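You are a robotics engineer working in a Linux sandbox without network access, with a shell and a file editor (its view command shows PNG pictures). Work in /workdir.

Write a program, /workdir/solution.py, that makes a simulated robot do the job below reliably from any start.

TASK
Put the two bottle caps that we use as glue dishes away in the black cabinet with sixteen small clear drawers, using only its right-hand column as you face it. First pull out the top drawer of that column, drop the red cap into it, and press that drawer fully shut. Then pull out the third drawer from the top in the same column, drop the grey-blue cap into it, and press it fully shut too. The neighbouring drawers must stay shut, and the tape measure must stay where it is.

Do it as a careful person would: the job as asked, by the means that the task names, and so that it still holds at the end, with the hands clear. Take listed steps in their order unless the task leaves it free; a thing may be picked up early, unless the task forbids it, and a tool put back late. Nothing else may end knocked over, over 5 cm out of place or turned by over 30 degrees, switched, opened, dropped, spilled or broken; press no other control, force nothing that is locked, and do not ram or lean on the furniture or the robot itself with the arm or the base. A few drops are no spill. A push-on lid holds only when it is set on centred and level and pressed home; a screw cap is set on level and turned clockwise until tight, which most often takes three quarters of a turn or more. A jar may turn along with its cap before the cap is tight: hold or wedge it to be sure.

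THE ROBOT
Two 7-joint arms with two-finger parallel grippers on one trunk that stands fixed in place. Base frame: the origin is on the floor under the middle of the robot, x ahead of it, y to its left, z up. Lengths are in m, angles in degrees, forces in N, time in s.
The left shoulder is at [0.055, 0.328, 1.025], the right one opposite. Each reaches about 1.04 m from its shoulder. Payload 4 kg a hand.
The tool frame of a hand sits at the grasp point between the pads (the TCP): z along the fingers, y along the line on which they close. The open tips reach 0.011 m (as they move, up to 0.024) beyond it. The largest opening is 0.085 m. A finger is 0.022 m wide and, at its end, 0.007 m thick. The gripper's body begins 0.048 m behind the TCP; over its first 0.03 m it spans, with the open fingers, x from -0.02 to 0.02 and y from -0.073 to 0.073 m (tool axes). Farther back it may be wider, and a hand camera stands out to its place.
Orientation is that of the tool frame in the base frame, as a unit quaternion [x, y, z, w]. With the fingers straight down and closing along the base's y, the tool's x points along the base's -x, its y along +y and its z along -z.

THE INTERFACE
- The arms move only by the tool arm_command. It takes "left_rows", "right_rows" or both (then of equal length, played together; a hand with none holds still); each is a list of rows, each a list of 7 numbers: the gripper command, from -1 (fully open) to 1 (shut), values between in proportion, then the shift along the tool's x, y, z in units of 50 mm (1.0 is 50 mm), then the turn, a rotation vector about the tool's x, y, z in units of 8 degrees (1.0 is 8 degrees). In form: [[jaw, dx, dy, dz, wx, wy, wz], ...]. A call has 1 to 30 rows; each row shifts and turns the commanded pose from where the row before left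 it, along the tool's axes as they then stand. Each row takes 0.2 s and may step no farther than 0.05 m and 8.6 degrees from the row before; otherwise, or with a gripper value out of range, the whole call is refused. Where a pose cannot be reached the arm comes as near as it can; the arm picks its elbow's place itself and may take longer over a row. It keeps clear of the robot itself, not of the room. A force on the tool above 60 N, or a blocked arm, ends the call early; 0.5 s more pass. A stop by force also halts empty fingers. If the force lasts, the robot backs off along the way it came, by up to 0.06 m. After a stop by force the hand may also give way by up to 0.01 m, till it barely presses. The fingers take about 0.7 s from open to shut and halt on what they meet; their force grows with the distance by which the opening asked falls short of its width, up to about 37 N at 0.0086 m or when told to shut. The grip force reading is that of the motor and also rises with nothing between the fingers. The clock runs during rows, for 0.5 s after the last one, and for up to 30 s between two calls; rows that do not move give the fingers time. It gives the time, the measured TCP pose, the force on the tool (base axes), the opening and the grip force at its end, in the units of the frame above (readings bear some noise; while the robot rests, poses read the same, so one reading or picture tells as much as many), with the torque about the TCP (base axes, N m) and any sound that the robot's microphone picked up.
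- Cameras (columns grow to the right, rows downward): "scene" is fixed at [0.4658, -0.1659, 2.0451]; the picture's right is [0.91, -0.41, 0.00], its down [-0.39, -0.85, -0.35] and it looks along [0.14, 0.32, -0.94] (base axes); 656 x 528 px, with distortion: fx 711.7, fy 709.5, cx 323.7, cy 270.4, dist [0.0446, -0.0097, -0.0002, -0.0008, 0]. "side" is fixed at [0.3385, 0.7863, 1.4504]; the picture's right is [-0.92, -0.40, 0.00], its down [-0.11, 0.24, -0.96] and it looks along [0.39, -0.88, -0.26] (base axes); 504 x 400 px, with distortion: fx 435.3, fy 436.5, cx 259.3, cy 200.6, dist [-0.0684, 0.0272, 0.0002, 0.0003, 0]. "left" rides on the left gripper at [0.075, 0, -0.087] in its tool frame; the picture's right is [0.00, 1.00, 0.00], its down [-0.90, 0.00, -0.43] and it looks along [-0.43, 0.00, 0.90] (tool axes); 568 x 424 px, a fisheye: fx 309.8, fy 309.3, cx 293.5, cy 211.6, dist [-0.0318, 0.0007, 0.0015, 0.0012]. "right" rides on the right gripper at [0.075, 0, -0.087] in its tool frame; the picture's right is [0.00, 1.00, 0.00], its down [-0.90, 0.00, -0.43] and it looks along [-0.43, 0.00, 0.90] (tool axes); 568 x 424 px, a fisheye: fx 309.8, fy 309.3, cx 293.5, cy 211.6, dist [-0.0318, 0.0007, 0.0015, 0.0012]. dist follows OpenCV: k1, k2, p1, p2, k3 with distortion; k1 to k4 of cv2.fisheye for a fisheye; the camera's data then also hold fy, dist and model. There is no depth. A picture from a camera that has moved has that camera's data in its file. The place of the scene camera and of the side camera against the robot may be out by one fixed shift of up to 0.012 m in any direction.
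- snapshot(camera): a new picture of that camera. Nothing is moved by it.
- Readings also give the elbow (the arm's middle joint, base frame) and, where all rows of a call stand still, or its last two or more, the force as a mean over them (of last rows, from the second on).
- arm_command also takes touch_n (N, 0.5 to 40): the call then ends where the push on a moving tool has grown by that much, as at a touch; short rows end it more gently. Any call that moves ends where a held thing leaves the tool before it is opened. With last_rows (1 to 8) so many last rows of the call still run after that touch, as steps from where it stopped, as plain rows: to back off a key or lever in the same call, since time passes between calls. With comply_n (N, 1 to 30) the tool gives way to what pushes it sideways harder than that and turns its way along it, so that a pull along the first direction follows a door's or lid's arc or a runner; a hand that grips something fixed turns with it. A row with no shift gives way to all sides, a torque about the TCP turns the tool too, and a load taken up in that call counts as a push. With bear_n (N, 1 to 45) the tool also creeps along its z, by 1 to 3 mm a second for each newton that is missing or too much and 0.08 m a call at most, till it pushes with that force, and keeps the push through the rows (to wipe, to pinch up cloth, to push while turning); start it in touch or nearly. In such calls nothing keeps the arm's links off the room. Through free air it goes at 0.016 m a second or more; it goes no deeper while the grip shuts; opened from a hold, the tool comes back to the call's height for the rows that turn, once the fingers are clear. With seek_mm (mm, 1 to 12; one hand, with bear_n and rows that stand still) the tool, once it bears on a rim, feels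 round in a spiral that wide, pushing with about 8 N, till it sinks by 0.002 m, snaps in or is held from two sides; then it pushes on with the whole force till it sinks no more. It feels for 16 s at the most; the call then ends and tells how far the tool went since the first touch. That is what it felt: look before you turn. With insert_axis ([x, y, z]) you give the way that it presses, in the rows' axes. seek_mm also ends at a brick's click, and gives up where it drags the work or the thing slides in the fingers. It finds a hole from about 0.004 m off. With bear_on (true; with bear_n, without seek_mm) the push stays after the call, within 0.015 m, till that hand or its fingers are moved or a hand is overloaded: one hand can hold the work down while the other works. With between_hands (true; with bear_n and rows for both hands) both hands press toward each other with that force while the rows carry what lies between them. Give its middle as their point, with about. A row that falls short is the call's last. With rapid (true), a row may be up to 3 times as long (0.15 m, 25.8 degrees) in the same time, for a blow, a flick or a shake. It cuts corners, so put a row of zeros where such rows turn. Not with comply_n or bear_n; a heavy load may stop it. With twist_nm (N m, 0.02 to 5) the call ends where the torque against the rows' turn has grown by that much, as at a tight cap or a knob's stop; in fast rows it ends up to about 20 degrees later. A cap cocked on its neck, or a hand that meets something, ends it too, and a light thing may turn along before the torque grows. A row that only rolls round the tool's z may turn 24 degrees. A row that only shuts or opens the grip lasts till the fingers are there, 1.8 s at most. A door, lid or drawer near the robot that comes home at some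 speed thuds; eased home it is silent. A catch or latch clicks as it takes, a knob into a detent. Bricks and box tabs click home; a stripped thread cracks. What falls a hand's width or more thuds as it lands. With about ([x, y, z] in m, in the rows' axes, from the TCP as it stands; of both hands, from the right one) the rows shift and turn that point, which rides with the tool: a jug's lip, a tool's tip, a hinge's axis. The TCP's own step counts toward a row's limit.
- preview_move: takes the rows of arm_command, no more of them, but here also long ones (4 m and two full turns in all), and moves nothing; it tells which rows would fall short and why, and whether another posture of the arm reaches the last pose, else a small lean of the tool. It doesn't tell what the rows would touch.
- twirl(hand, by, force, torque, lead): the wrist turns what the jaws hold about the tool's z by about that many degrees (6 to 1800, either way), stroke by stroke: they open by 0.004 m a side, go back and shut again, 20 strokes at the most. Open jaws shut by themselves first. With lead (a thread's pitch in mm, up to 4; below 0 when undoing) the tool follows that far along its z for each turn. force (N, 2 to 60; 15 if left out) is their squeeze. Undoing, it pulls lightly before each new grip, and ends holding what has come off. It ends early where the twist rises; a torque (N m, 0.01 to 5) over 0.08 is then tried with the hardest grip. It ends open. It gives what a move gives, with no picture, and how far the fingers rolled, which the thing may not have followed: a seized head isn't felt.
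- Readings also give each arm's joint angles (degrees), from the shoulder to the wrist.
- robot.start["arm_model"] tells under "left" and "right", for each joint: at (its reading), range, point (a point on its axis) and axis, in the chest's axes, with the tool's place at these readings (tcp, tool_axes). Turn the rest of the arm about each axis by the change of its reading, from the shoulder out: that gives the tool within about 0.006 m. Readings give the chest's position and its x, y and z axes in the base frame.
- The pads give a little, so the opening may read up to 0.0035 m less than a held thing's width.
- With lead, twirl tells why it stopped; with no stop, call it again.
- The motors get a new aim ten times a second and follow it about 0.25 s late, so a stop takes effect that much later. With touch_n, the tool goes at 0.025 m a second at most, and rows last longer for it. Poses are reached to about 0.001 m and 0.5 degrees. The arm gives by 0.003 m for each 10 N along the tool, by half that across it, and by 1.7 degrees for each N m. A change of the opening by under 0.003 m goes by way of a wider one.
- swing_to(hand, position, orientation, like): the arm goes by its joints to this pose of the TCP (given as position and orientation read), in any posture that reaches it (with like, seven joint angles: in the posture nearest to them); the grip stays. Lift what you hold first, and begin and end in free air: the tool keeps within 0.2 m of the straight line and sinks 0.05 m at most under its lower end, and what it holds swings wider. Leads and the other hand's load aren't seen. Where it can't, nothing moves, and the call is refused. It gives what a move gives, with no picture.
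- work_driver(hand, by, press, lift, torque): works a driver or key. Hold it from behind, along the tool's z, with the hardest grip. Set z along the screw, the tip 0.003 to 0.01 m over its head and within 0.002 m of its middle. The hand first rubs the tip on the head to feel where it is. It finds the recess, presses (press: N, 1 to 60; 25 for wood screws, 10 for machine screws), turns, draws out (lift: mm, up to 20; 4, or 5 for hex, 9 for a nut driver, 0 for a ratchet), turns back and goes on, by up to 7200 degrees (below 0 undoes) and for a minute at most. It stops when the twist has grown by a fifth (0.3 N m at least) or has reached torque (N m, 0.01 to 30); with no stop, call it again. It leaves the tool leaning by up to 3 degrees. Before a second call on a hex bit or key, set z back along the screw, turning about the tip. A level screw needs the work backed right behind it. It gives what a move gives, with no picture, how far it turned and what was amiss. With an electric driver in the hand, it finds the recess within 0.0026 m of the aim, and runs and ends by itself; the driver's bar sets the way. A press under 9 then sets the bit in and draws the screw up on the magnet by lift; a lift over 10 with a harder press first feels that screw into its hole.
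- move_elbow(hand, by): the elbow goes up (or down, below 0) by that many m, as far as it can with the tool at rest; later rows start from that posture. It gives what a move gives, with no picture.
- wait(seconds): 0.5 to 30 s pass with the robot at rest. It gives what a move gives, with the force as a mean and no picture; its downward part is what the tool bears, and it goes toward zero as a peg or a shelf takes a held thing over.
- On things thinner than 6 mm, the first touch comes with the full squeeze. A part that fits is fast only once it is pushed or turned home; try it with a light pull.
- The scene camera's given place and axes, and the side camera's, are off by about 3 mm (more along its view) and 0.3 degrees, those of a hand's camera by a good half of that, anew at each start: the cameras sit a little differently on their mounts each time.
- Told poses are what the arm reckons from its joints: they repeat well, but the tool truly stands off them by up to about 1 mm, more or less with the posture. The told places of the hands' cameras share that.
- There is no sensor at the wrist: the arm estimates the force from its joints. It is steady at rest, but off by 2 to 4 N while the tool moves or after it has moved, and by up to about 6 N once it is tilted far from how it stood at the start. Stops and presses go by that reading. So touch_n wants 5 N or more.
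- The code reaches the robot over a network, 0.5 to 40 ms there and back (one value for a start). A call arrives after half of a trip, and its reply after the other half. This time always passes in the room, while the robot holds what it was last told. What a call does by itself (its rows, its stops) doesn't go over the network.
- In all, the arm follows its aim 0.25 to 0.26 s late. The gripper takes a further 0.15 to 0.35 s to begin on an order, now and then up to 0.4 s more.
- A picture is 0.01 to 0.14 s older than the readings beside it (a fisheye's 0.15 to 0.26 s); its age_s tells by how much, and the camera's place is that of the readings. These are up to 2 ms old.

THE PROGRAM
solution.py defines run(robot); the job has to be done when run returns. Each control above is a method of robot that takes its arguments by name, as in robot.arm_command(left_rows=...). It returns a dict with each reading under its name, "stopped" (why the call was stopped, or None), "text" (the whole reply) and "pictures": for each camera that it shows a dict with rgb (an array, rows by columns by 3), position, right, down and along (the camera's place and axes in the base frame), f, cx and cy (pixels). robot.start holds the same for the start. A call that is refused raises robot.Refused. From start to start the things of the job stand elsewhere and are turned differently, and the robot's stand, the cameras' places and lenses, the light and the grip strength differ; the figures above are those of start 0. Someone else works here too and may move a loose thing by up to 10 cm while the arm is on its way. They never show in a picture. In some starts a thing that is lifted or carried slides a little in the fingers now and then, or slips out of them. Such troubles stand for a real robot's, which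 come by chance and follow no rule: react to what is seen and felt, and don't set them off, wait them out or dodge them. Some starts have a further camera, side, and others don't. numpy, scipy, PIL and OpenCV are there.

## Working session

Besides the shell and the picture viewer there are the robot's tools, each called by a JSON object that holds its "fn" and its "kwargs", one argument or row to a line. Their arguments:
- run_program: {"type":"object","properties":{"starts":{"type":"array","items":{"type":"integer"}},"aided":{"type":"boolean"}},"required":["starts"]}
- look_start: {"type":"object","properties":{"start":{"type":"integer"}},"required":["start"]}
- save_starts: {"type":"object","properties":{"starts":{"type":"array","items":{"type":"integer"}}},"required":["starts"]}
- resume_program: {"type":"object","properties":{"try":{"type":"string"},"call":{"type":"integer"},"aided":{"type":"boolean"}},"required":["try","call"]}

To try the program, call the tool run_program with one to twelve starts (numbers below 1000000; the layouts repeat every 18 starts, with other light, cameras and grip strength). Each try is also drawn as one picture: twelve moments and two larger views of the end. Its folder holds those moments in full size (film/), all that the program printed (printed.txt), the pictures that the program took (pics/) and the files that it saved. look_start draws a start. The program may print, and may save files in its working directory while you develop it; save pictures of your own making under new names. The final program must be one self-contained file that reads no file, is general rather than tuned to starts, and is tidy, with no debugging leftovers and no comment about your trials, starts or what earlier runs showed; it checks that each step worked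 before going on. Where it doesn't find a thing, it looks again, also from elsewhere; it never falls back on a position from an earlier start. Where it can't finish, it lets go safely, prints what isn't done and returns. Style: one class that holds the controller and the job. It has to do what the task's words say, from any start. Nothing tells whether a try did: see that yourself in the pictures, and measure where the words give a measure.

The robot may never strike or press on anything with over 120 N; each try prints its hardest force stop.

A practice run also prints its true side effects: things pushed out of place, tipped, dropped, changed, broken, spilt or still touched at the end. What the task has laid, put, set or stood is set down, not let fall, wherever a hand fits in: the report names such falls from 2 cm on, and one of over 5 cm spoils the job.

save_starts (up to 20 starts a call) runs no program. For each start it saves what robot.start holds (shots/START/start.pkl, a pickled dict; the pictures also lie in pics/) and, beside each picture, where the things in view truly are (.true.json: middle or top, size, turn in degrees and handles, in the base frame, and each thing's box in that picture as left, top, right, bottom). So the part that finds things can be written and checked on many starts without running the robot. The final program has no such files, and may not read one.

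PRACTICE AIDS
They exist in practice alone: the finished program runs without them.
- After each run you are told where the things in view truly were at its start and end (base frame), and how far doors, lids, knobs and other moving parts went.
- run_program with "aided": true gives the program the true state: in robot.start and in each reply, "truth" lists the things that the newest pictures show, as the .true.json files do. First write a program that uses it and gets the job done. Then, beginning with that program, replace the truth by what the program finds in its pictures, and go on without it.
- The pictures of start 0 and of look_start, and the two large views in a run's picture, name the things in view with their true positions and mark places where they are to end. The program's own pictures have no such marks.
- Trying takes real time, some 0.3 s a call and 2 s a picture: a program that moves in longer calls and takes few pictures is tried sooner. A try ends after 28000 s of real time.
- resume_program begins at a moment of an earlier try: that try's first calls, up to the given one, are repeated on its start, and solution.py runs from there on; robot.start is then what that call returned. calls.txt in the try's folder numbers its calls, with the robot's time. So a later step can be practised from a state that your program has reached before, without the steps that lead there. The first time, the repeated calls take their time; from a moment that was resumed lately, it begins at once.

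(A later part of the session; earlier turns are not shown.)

View /workdir/pics/side.png

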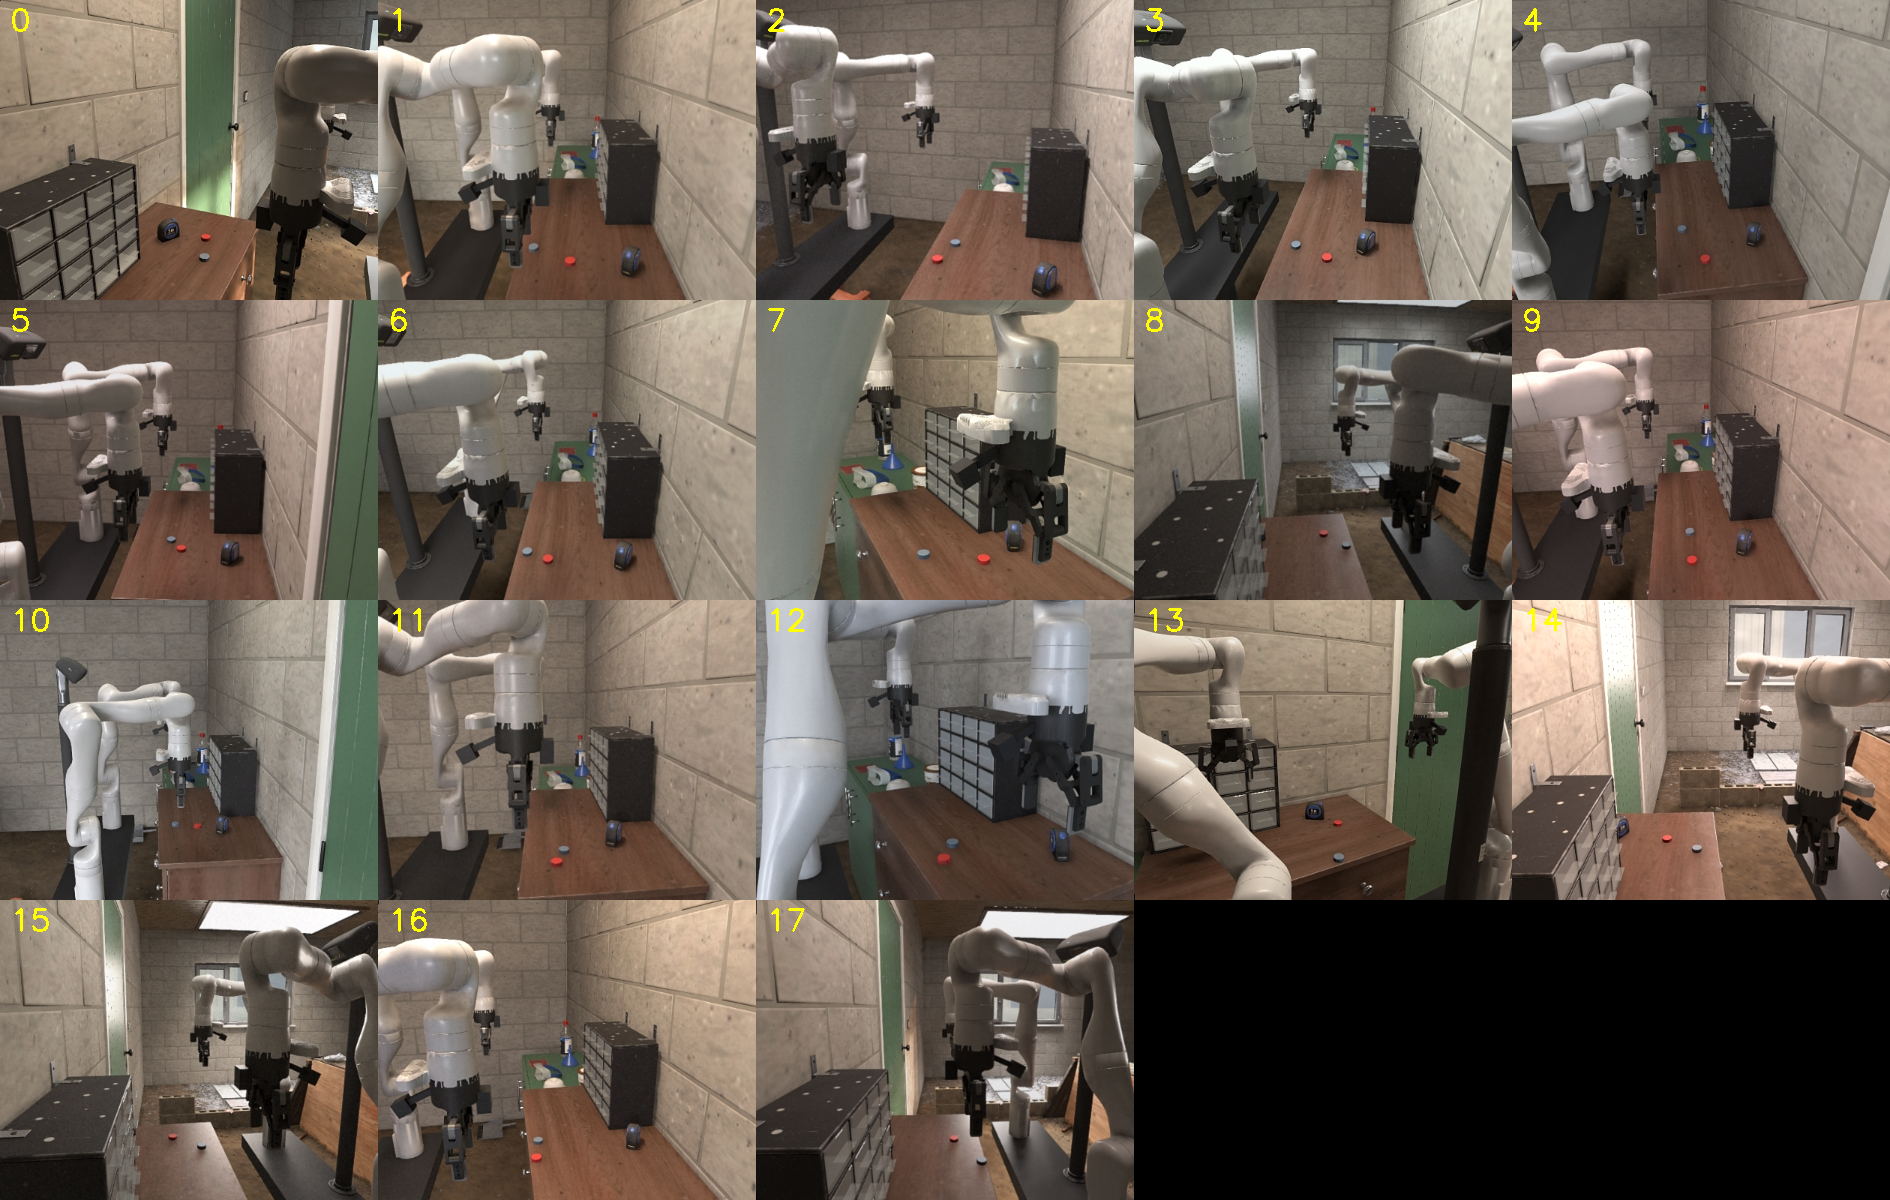

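View /workdir/pics/z.png

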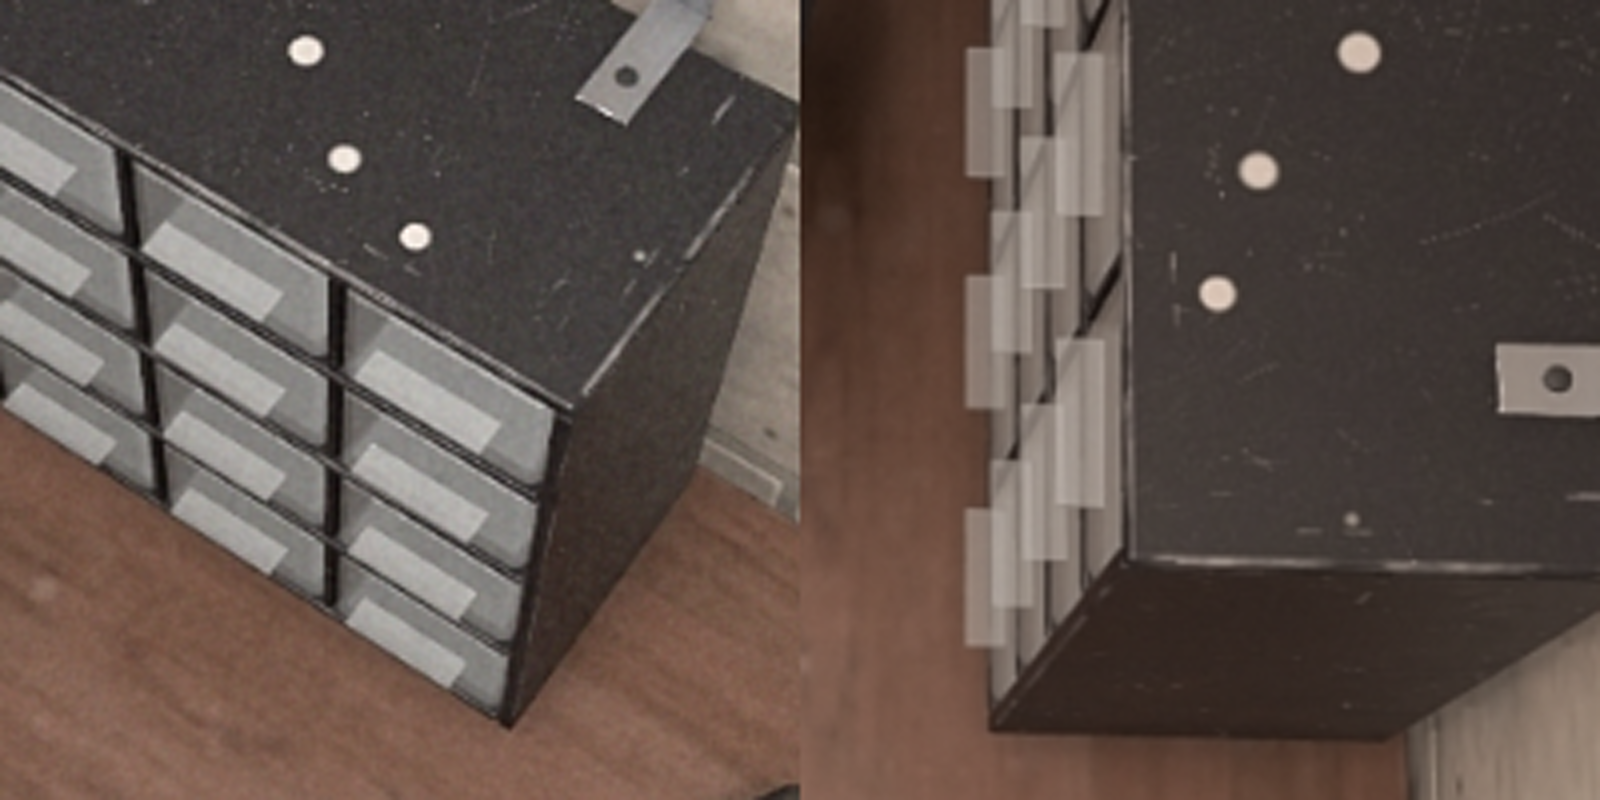

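```bash
mkdir -p /workdir/dev; cd /workdir; cat > dev/base.py <<'E'
import numpy as np, cv2, pickle, time
from scipy.spatial.transform import Rotation as Rot
np.set_printoptions(precision=4, suppress=True, linewidth=160)
DOWN = np.array([[-1.,0,0],[0,1,0],[0,0,-1]])
def attitude(pitch, yaw=0., roll=0.):
    return Rot.from_euler('z',yaw,degrees=True).as_matrix() @ Rot.from_euler('y',-pitch,degrees=True).as_matrix() @ DOWN @ Rot.from_euler('z',roll,degrees=True).as_matrix()
def jaw_for(w): return float(np.clip(1-2*w/0.085,-1,1))
class B:
    def __init__(s, robot):
        s.r=robot; s.last=robot.start; s.jaw={'left':-1.,'right':-1.}; s.n=0
    def pose(s,h): return np.array(s.last[h+'_position']), Rot.from_quat(s.last[h+'_orientation']).as_matrix()
    def rows(s,h,p,R,step=0.035,turn=7.,p0=None,R0=None):
        if p0 is None: p0,R0=s.pose(h)
        if R is None: R=R0
        p=np.array(p,float); rv=Rot.from_matrix(R0.T@R).as_rotvec()
        n=int(max(1,np.ceil(np.linalg.norm(p-p0)/step),np.ceil(np.degrees(np.linalg.norm(rv))/turn)))
        out=[]
        for i in range(n):
            Ri=R0@Rot.from_rotvec(rv*i/n).as_matrix()
            out.append([s.jaw[h]]+list(map(float,Ri.T@(p-p0)/n/0.05))+list(map(float,np.degrees(rv)/n/8)))
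        return out
    def go(s,h,p,R=None,step=0.035,turn=7.,**kw):
        rows=s.rows(h,p,R,step,turn)
        for i in range(0,len(rows),30):
            s.last=s.r.arm_command(**{h+'_rows':rows[i:i+30]},**kw)
            if s.last['stopped']: break
        s.rep(h,'go',p)
        return s.last
    def rep(s,h,tag,p=None):
        l=s.last
        print(tag,h,'aim',None if p is None else np.array(p),'at',l[h+'_position'],'F',l[h+'_wrist_force'],'w',l[h+'_width'],'gf',l[h+'_grip_force'],'q',l[h+'_joint angles'],'elb',l[h+'_elbow'],'t',l['clock'],'STOP' if l['stopped'] else '',l['stopped'] or '',list(l.get('pictures',{})), [x for x in l['text'].split('\n') if 'sound' in x or 'hear' in x])
    def grip(s,h,w):
        s.jaw[h]=jaw_for(w)
        s.last=s.r.arm_command(**{h+'_rows':[[s.jaw[h],0,0,0,0,0,0]]*2}); s.rep(h,'grip')
    def snap(s,c,name=None):
        r=s.r.snapshot(camera=c); p=r['pictures'][c]
        s.n+=1; name=name or c
        pickle.dump(dict(pic=dict(p),rd={k:v for k,v in r.items() if k!='pictures'}),open(f'{s.n:02d}_{name}.pkl','wb'))
        return p
    def thing(s,name):
        return [t for t in s.r.start['truth'] if t['name']==name]
E
cat > dev/ex1.py <<'E'
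def run(robot):
    b=B(robot)
    H=np.array(b.thing('top right small parts cabinet drawer')[0]['handles'][0])
    print(H)
    b.go('left',[H[0]-0.2,H[1]+0.1,1.12],attitude(45))
    print(b.last['text']); print(b.last.keys())
    b.snap('left')
    b.go('left',[H[0]-0.1,H[1],1.12],attitude(45)); b.snap('left')
    b.go('left',[H[0]-0.04,H[1],1.143],attitude(45)); b.snap('left')
    b.go('left',[H[0]-0.04,H[1],1.0],attitude(45)); b.snap('left')
    b.go('left',[H[0]-0.04,H[1]-0.07,1.10],attitude(55)); b.snap('left')
    # right hand looks at the left hand and at the handles from the side
    b.go('left',[H[0]-0.2,H[1],1.10],attitude(0))
    b.go('right',[H[0]-0.2,H[1]-0.2,1.2],attitude(65,90)); b.snap('right')
    b.grip('left',0.031); b.snap('right')
    b.go('left',[H[0]-0.2,H[1],1.10],attitude(0,-90)); b.snap('right')
    b.grip('left',0.045); b.snap('right')
    b.grip('left',0.065); b.snap('right')
    b.grip('left',0.085); b.snap('right')
    b.go('right',[H[0]-0.01,H[1]-0.13,1.11],attitude(65,90)); b.snap('right')
E
cat dev/base.py dev/ex1.py > solution.py
```

```text
(no output)
```

{"fn": "run_program", "kwargs": {
  "starts": [4],
  "aided": true
}}

```text
start 4: the program ran to its end; ended at 24 s after 25 calls; force stops 0; side effects: none; picture: runs/002_start4/film.png
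truly, at the start (base frame, m): top right small parts cabinet drawer middle [0.752, 0.075, 1.128], slid to 0.0 (shut 0.0, open 0.125); bottle cap middle [0.55, -0.242, 0.886], turned -25.0 degrees; top right small parts cabinet drawer inside top [0.754, 0.075, 1.111], turned -90.0 degrees; third right small parts cabinet drawer middle [0.752, 0.075, 0.982], slid to 0.0 (shut 0.0, open 0.125); bottle cap middle [0.489, -0.082, 0.886], turned -158.0 degrees; second right small parts cabinet drawer middle [0.752, 0.075, 1.055], slid to 0.0 (shut 0.0, open 0.125); top left small parts cabinet drawer middle [0.752, 0.366, 1.128], slid to 0.0 (shut 0.0, open 0.125); top second small parts cabinet drawer middle [0.752, 0.269, 1.128], slid to 0.0 (shut 0.0, open 0.125); second left small parts cabinet drawer middle [0.752, 0.366, 1.055], slid to 0.0 (shut 0.0, open 0.125); second second small parts cabinet drawer middle [0.752, 0.269, 1.055], slid to 0.0 (shut 0.0, open 0.125); third left small parts cabinet drawer middle [0.752, 0.366, 0.982], slid to 0.0 (shut 0.0, open 0.125); third second small parts cabinet drawer middle [0.752, 0.269, 0.982], slid to 0.0 (shut 0.0, open 0.125); top third small parts cabinet drawer middle [0.752, 0.172, 1.128], slid to 0.0 (shut 0.0, open 0.125); second third small parts cabinet drawer middle [0.752, 0.172, 1.055], slid to 0.0 (shut 0.0, open 0.125); dust mask middle [0.567, 0.59, 0.832], turned -110.0 degrees; third third small parts cabinet drawer middle [0.752, 0.172, 0.982], slid to 0.0 (shut 0.0, open 0.125)
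truly, at the end (base frame, m): top right small parts cabinet drawer middle [0.752, 0.075, 1.128], slid to 0.0 (shut 0.0, open 0.125); bottle cap middle [0.55, -0.242, 0.886], turned -25.0 degrees; third right small parts cabinet drawer middle [0.752, 0.075, 0.982], slid to 0.0 (shut 0.0, open 0.125); bottle cap middle [0.489, -0.082, 0.886], turned -158.0 degrees; third right small parts cabinet drawer inside top [0.754, 0.075, 0.965], turned -90.0 degrees; second right small parts cabinet drawer middle [0.752, 0.075, 1.055], slid to 0.0 (shut 0.0, open 0.125); top third small parts cabinet drawer middle [0.752, 0.172, 1.128], slid to 0.0 (shut 0.0, open 0.125); second third small parts cabinet drawer middle [0.752, 0.172, 1.055], slid to 0.0 (shut 0.0, open 0.125); third third small parts cabinet drawer middle [0.752, 0.172, 0.982], slid to 0.0 (shut 0.0, open 0.125); bottom right small parts cabinet drawer middle [0.752, 0.075, 0.909], slid to 0.0 (shut 0.0, open 0.125); top second small parts cabinet drawer middle [0.752, 0.269, 1.128], slid to 0.0 (shut 0.0, open 0.125); second second small parts cabinet drawer middle [0.752, 0.269, 1.055], slid to 0.0 (shut 0.0, open 0.125); bottom third small parts cabinet drawer middle [0.752, 0.172, 0.909], slid to 0.0 (shut 0.0, open 0.125); third second small parts cabinet drawer middle [0.752, 0.269, 0.982], slid to 0.0 (shut 0.0, open 0.125); top chest drawer middle [0.555, 0.04, 0.749], slid to 0.0 (shut 0.0, open 0.343); tape measure middle [0.727, -0.167, 0.913], turned -120.0 degrees
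truly, parts that move: top right small parts cabinet drawer slides from 0 (shut) to 125 (open) mm: 0 at the start, 0 to 0 on the way, 0 at the end; third right small parts cabinet drawer slides from 0 (shut) to 125 (open) mm: 0 at the start, 0 to 0 on the way, 0 at the end; second right small parts cabinet drawer slides from 0 (shut) to 125 (open) mm: 0 at the start, 0 to 0 on the way, 0 at the end; top left small parts cabinet drawer slides from 0 (shut) to 125 (open) mm: 0 at the start, 0 to 0 on the way, 0 at the end; top second small parts cabinet drawer slides from 0 (shut) to 125 (open) mm: 0 at the start, 0 to 0 on the way, 0 at the end; second left small parts cabinet drawer slides from 0 (shut) to 125 (open) mm: 0 at the start, 0 to 0 on the way, 0 at the end; second second small parts cabinet drawer slides from 0 (shut) to 125 (open) mm: 0 at the start, 0 to 0 on the way, 0 at the end; third left small parts cabinet drawer slides from 0 (shut) to 125 (open) mm: 0 at the start, 0 to 0 on the way, 0 at the end
bow', 'right_position', 'right_orientation', 'right_wrist_force', 'right_wrist_torque', 'right_width', 'right_grip_force', 'right_joint angles', 'right_elbow', "left joints allow a turn about the tool's z of", 'chest position', 'chest axes', 'truth', 'pictures'])
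go left aim [0.569 0.075 1.12 ] at [0.5687, 0.0747, 1.119] F [-1.4, -0.1, 0.3] w 0.0853 gf 0.0 q [-87.9, -44.7, -79.1, 95.0, -52.6, 49.7, -167.7] elb [0.039, 0.0301, 1.319] t 3.7   [] []
go left aim [0.629 0.075 1.143] at [0.6294, 0.0749, 1.1436] F [0.1, 0.8, -0.8] w 0.0853 gf 0.1 q [-100.3, -46.7, -82.0, 83.0, -56.3, 56.3, -167.2] elb [0.1051, 0.0218, 1.3091] t 4.8   [] []
go left aim [0.629 0.075 1.   ] at [0.6283, 0.0752, 0.9997] F [0.5, -0.2, 1.0] w 0.0853 gf 0.0 q [-100.6, -53.1, -93.8, 99.8, -72.5, 38.6, -153.8] elb [0.1101, -0.007, 1.272] t 6.3   [] []
go left aim [0.629 0.005 1.1  ] at [0.6293, 0.0046, 1.1009] F [-0.4, -1.0, -0.4] w 0.0853 gf 0.0 q [-92.5, -56.7, -83.0, 89.3, -63.1, 41.7, -171.9] elb [0.0642, -0.0251, 1.2501] t 7.7   [] []
go left aim [0.469 0.075 1.1  ] at [0.4692, 0.0753, 1.1003] F [1.9, -2.5, -0.4] w 0.0853 gf 0.1 q [-113.3, -44.0, -90.5, 65.8, -46.9, 106.5, -174.4] elb [0.1659, 0.0532, 1.323] t 9.8   [] []
go right aim [ 0.469 -0.125  1.2  ] at [0.4661, -0.1296, 1.1982] F [-0.3, -0.1, -0.9] w 0.0853 gf 0.1 q [170.5, -90.6, -1.8, 93.1, 80.4, 117.4, 175.6] elb [0.476, -0.394, 1.0199] t 13.8   [] []
grip left aim None at [0.4694, 0.0753, 1.0998] F [0.7, -0.7, 0.6] w 0.0316 gf 0.0 q [-113.5, -44.1, -90.7, 65.6, -47.0, 106.7, -174.4] elb [0.168, 0.053, 1.323] t 15.6   [] []
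go left aim [0.469 0.075 1.1  ] at [0.4694, 0.0755, 1.0995] F [0.8, -0.7, -0.3] w 0.0316 gf 0.0 q [-117.1, -35.3, -111.4, 65.1, -32.8, 99.0, -94.2] elb [0.1609, 0.103, 1.365] t 18.9   [] []
grip left aim None at [0.4692, 0.0753, 1.0995] F [1.0, -0.6, -0.1] w 0.0456 gf 0.1 q [-117.1, -35.3, -111.4, 65.1, -32.8, 99.0, -94.2] elb [0.1599, 0.103, 1.3651] t 20.3   [] []
grip left aim None at [0.4692, 0.0754, 1.0995] F [1.0, -0.6, 0.2] w 0.0657 gf 0.0 q [-117.1, -35.3, -111.4, 65.1, -32.8, 99.0, -94.2] elb [0.1599, 0.103, 1.3651] t 21.6   [] []
grip left aim None at [0.4692, 0.0754, 1.0995] F [1.4, -0.5, 0.3] w 0.0853 gf 0.0 q [-117.1, -35.3, -111.4, 65.1, -32.8, 99.0, -94.2] elb [0.1599, 0.103, 1.3651] t 23.0   [] []
go right aim [ 0.659 -0.055  1.11 ] at [0.4667, -0.1293, 1.1973] F [-0.8, -0.6, -0.1] w 0.0853 gf 0.1 q [170.5, -90.7, -1.6, 93.2, 80.5, 117.2, 175.6] elb [0.4759, -0.3939, 1.019] t 23.8   [] []
```

```bash
cd /workdir; ls runs/002_start4 runs/002_start4/pics; head -30 runs/002_start4/printed.txt | cut -c1-400; cat > dev/sheet.py <<'E'
import sys,cv2,numpy as np,pickle
out=sys.argv[1]; cols=int(sys.argv[2]); sc=float(sys.argv[3]); ims=[]
for f in sys.argv[4:]:
    im=pickle.load(open(f,'rb'))['pic']['rgb'][...,::-1].copy() if f.endswith('pkl') else cv2.imread(f)
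    im=cv2.resize(im,(int(568*sc),int(424*sc)),interpolation=cv2.INTER_CUBIC if sc>1 else cv2.INTER_AREA)
    cv2.putText(im,'/'.join(x for x in f.split('/')[1:] if x not in('pics','film'))[-34:],(5,16),0,.5,(0,255,255),1); ims.append(im)
while len(ims)%cols: ims.append(ims[0]*0)
cv2.imwrite(out,np.vstack([np.hstack(ims[i:i+cols]) for i in range(0,len(ims),cols)]))
E
python3 dev/sheet.py pics/a.png 3 1.1 runs/002_start4/0[1-6]*.pkl; python3 dev/sheet.py pics/b.png 3 1.1 runs/002_start4/0[6-9]*.pkl runs/002_start4/1[01]*.pkl
```

```text
runs/002_start4:
01_left.pkl
02_left.pkl
03_left.pkl
04_left.pkl
05_left.pkl
06_right.pkl
07_right.pkl
08_right.pkl
09_right.pkl
10_right.pkl
11_right.pkl
12_right.pkl
calls.txt
film
film.png
pics
printed.txt
solution.py

runs/002_start4/pics:
000_left.json
000_left.png
000_right.json
000_right.png
000_scene.json
000_scene.png
000_side.json
000_side.png
002_left.json
002_left.png
004_left.json
004_left.png
006_left.json
006_left.png
009_left.json
009_left.png
011_left.json
011_left.png
015_right.json
015_right.png
017_right.json
017_right.png
020_right.json
020_right.png
022_right.json
022_right.png
024_right.json
024_right.png
026_right.json
026_right.png
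028_right.json
028_right.png
[0.669 0.075 1.143]
go left aim [0.469 0.175 1.12 ] at [0.4687, 0.1747, 1.1207] F [-0.6, -0.1, -1.0] w 0.0853 gf 0.0 q [-65.4, -37.0, -58.3, 114.6, -45.1, 44.5, -159.1] elb [-0.0551, 0.099, 1.358] t 2.0   [] []
clock: 2.0
left_position: [0.4687, 0.1747, 1.1207]
left_orientation: [0.0, 0.925, 0.002, 0.381]
left_wrist_force: [-0.6, -0.1, -1.0]
left_wrist_torque: [-0.06, -0.08, -0.09]
left_width: 0.0853
left_grip_force: 0.0
left_joint angles: [-65.4, -37.0, -58.3, 114.6, -45.1, 44.5, -159.1]
left_elbow: [-0.0551, 0.099, 1.358]
right_position: [0.374, -0.3354, 1.1291]
right_orientation: [0.001, 1.0, 0.0, 0.0]
right_wrist_force: [-0.1, -1.0, 0.2]
right_wrist_torque: [0.1, -0.11, 0.03]
right_width: 0.0853
right_grip_force: 0.1
right_joint angles: [104.3, -27.7, 70.2, 92.9, 26.1, 96.5, 146.7]
right_elbow: [0.1161, -0.512, 1.3999]
left joints allow a turn about the tool's z of: [360.0, 0.0]
chest position: [0.0003, -0.0001, 1.0248]
chest axes: [[1.0, 0.0, -0.0001], [0.0, 1.0, 0.0], [0.0001, 0.0, 1.0]]
dict_keys(['stopped', 'text', 'clock', 'left_position', 'left_orientation', 'left_wrist_force', 'left_wrist_torque', 'left_width', 'left_grip_force', 'left_joint angles', 'left_elbow', 'right_position', 'right_orientation', 'right_wrist_force', 'right_wrist_torque', 'right_width', 'right_grip_force', 'right_joint angles', 'right_elbow', "left joints allow a turn about the tool's z of", 'chest posi
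go left aim [0.569 0.075 1.12 ] at [0.5687, 0.0747, 1.119] F [-1.4, -0.1, 0.3] w 0.0853 gf 0.0 q [-87.9, -44.7, -79.1, 95.0, -52.6, 49.7, -167.7] elb [0.039, 0.0301, 1.319] t 3.7   [] []
go left aim [0.629 0.075 1.143] at [0.6294, 0.0749, 1.1436] F [0.1, 0.8, -0.8] w 0.0853 gf 0.1 q [-100.3, -46.7, -82.0, 83.0, -56.3, 56.3, -167.2] elb [0.1051, 0.0218, 1.3091] t 4.8   [] []
go left aim [0.629 0.075 1.   ] at [0.6283, 0.0752, 0.9997] F [0.5, -0.2, 1.0] w 0.0853 gf 0.0 q [-100.6, -53.1, -93.8, 99.8, -72.5, 38.6, -153.8] elb [0.1101, -0.007, 1.272] t 6.3   [] []
go left aim [0.629 0.005 1.1  ] at [0.6293, 0.0046, 1.1009] F [-0.4, -1.0, -0.4] w 0.0853 gf 0.0 q [-92.5, -56.7, -83.0, 89.3, -63.1, 41.7, -171.9] elb [0.0642, -0.0251, 1.2501] t 7.7   [] []
go left aim [0.469 0.075 1.1  ] at [0.4692, 0.0753, 1.1003] F [1.9, -2.5, -0.4] w 0.0853 gf 0.1 q [-113.3, -44.0, -90.5, 65.8, -46.9, 106.5, -174.4] elb [0.1659, 0.0532, 1.323] t 9.8   [] []
go right aim [ 0.469 -0.125  1.2  ] at [0.4661, -0.1296, 1.1982] F [-0.3, -0.1, -0.9] w 0.0853 gf 0.1 q [170.5, -90.6, -1.8, 93.1, 80.4, 117.4, 175.6] elb [0.476, -0.394, 1.0199] t 13.8   [] []
grip left aim None at [0.4694, 0.0753, 1.0998] F [0.7, -0.7, 0.6] w 0.0316 gf 0.0 q [-113.5, -44.1, -90.7, 65.6, -47.0, 106.7, -174.4] elb [0.168, 0.053, 1.323] t 15.6   [] []
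```

View /workdir/pics/a.png

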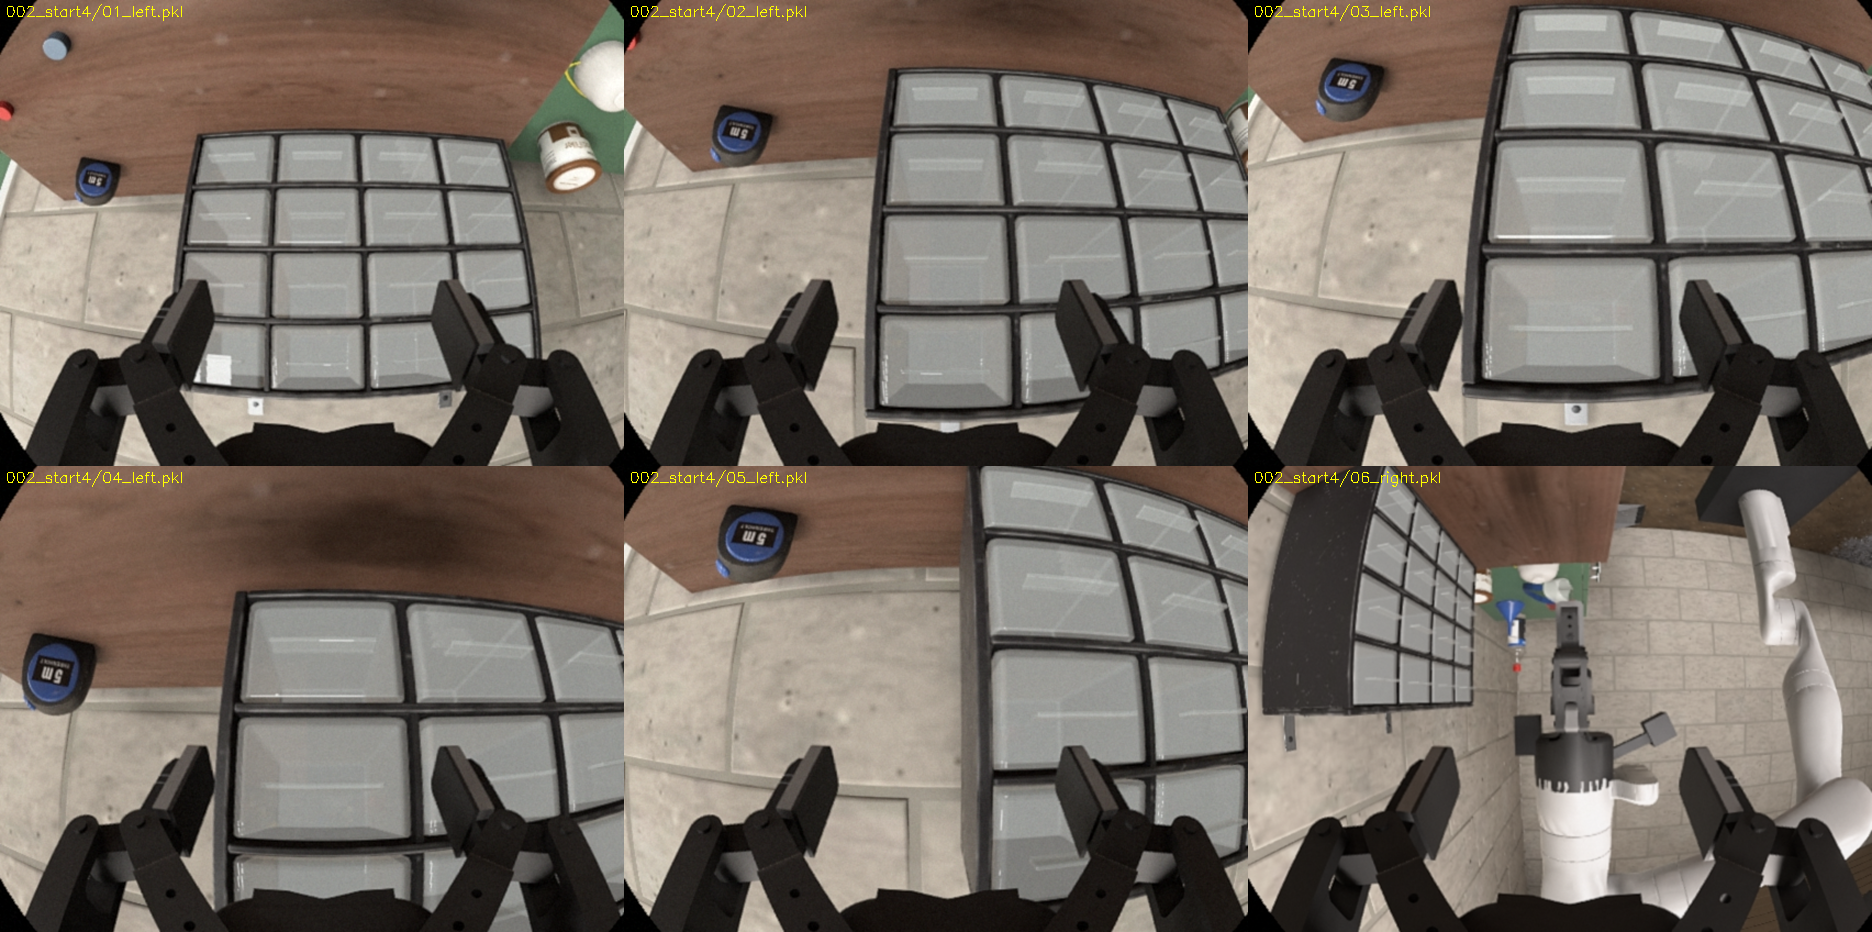

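View /workdir/pics/b.png

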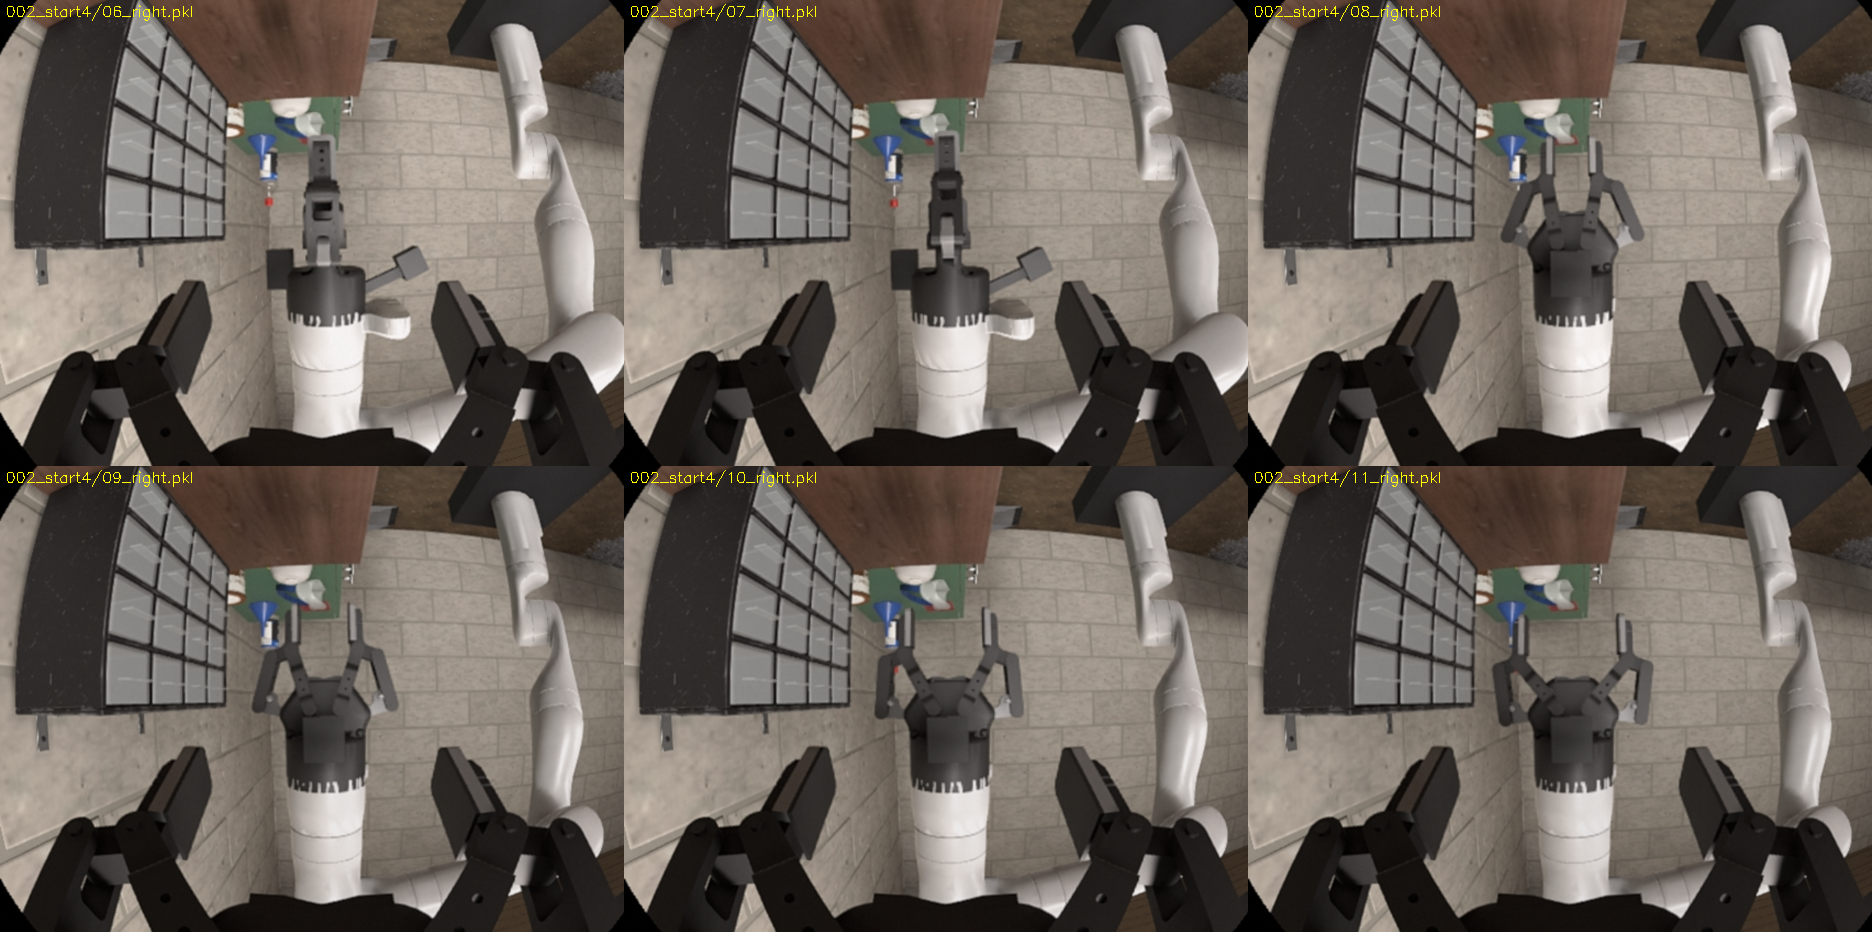

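```bash
cd /workdir; cat > dev/cam.py <<'E'
import numpy as np, cv2, pickle
def project(pic,P):
    P=np.asarray(P,float); d=P-np.asarray(pic['position'])
    x,y,z=d@np.asarray(pic['right']),d@np.asarray(pic['down']),d@np.asarray(pic['along'])
    k=np.asarray(pic.get('dist',[0]*5))
    if pic.get('model')=='fisheye':
        r=np.hypot(x,y)+1e-12; t=np.arctan2(r,z); t2=t*t
        s=t*(1+t2*(k[0]+t2*(k[1]+t2*(k[2]+t2*k[3]))))/r; a,b=x*s,y*s
    else:
        a,b=x/z,y/z; r2=a*a+b*b; s=1+r2*(k[0]+r2*(k[1]+r2*k[4]))
        a,b=a*s+2*k[2]*a*b+k[3]*(r2+2*a*a), b*s+k[2]*(r2+2*b*b)+2*k[3]*a*b
    return np.stack([pic['f']*a+pic['cx'],pic.get('fy',pic['f'])*b+pic['cy']],-1)
def rect(pic,o,u,v,ur,vr,res,grid=0.01):
    us=np.arange(ur[0],ur[1],res); vs=np.arange(vr[0],vr[1],res)
    P=np.array(o)+us[None,:,None]*np.array(u)+vs[:,None,None]*np.array(v)
    uv=project(pic,P).astype(np.float32)
    im=cv2.remap(pic['rgb'][...,::-1].copy(),uv[...,0],uv[...,1],cv2.INTER_CUBIC)
    if grid:
        for a in np.arange(np.ceil(ur[0]/grid),ur[1]/grid):
            for b in np.arange(np.ceil(vr[0]/grid),vr[1]/grid):
                c=(int(round((a*grid-ur[0])/res)),int(round((b*grid-vr[0])/res)))
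                cv2.circle(im,c,1,(0,0,255) if a==0 or b==0 else (0,255,255) if a%5==0 or b%5==0 else (255,200,0),-1)
    return im
def L(f): return pickle.load(open(f,'rb'))
E
cat > dev/m1.py <<'E'
from cam import *
import glob
fs=sorted(glob.glob('../runs/002_start4/*.pkl')); D=[L(f) for f in fs]
ims=[]
for i,u in((6,(1,0,0)),(7,(1,0,0)),(8,(1,0,0)),(10,(1,0,0))):
    d=D[i]; im=rect(d['pic'],d['rd']['left_position'],u,(0,0,-1),(-0.11,0.08),(-0.18,0.03),0.0004)
    ims.append(np.clip(im*1.3,0,255).astype(np.uint8))
cv2.imwrite('../pics/a.png',np.hstack(ims))
ims=[rect(D[i]['pic'],(0.677,0.075,1.143),(0,-1,0),(0,0,-1),(-0.16,0.07),(-0.05,0.28),0.0004) for i in (0,2,3)]
cv2.imwrite('../pics/b.png',np.hstack(ims))
for s in range(18):
    d=L(f'../shots/{s}/start.pkl'); print(s,d['left_joint angles'],d['right_joint angles'],d['pictures']['left']['f'],d['pictures']['left']['cx'])
E
cd dev; python3 m1.py
```

```text
Traceback (most recent call last):
  File "/workdir/dev/m1.py", line 6, in <module>
    d=D[i]; im=rect(d['pic'],d['rd']['left_position'],u,(0,0,-1),(-0.11,0.08),(-0.18,0.03),0.0004)
                             ~~~~~~~^^^^^^^^^^^^^^^^^
KeyError: 'left_position'
```

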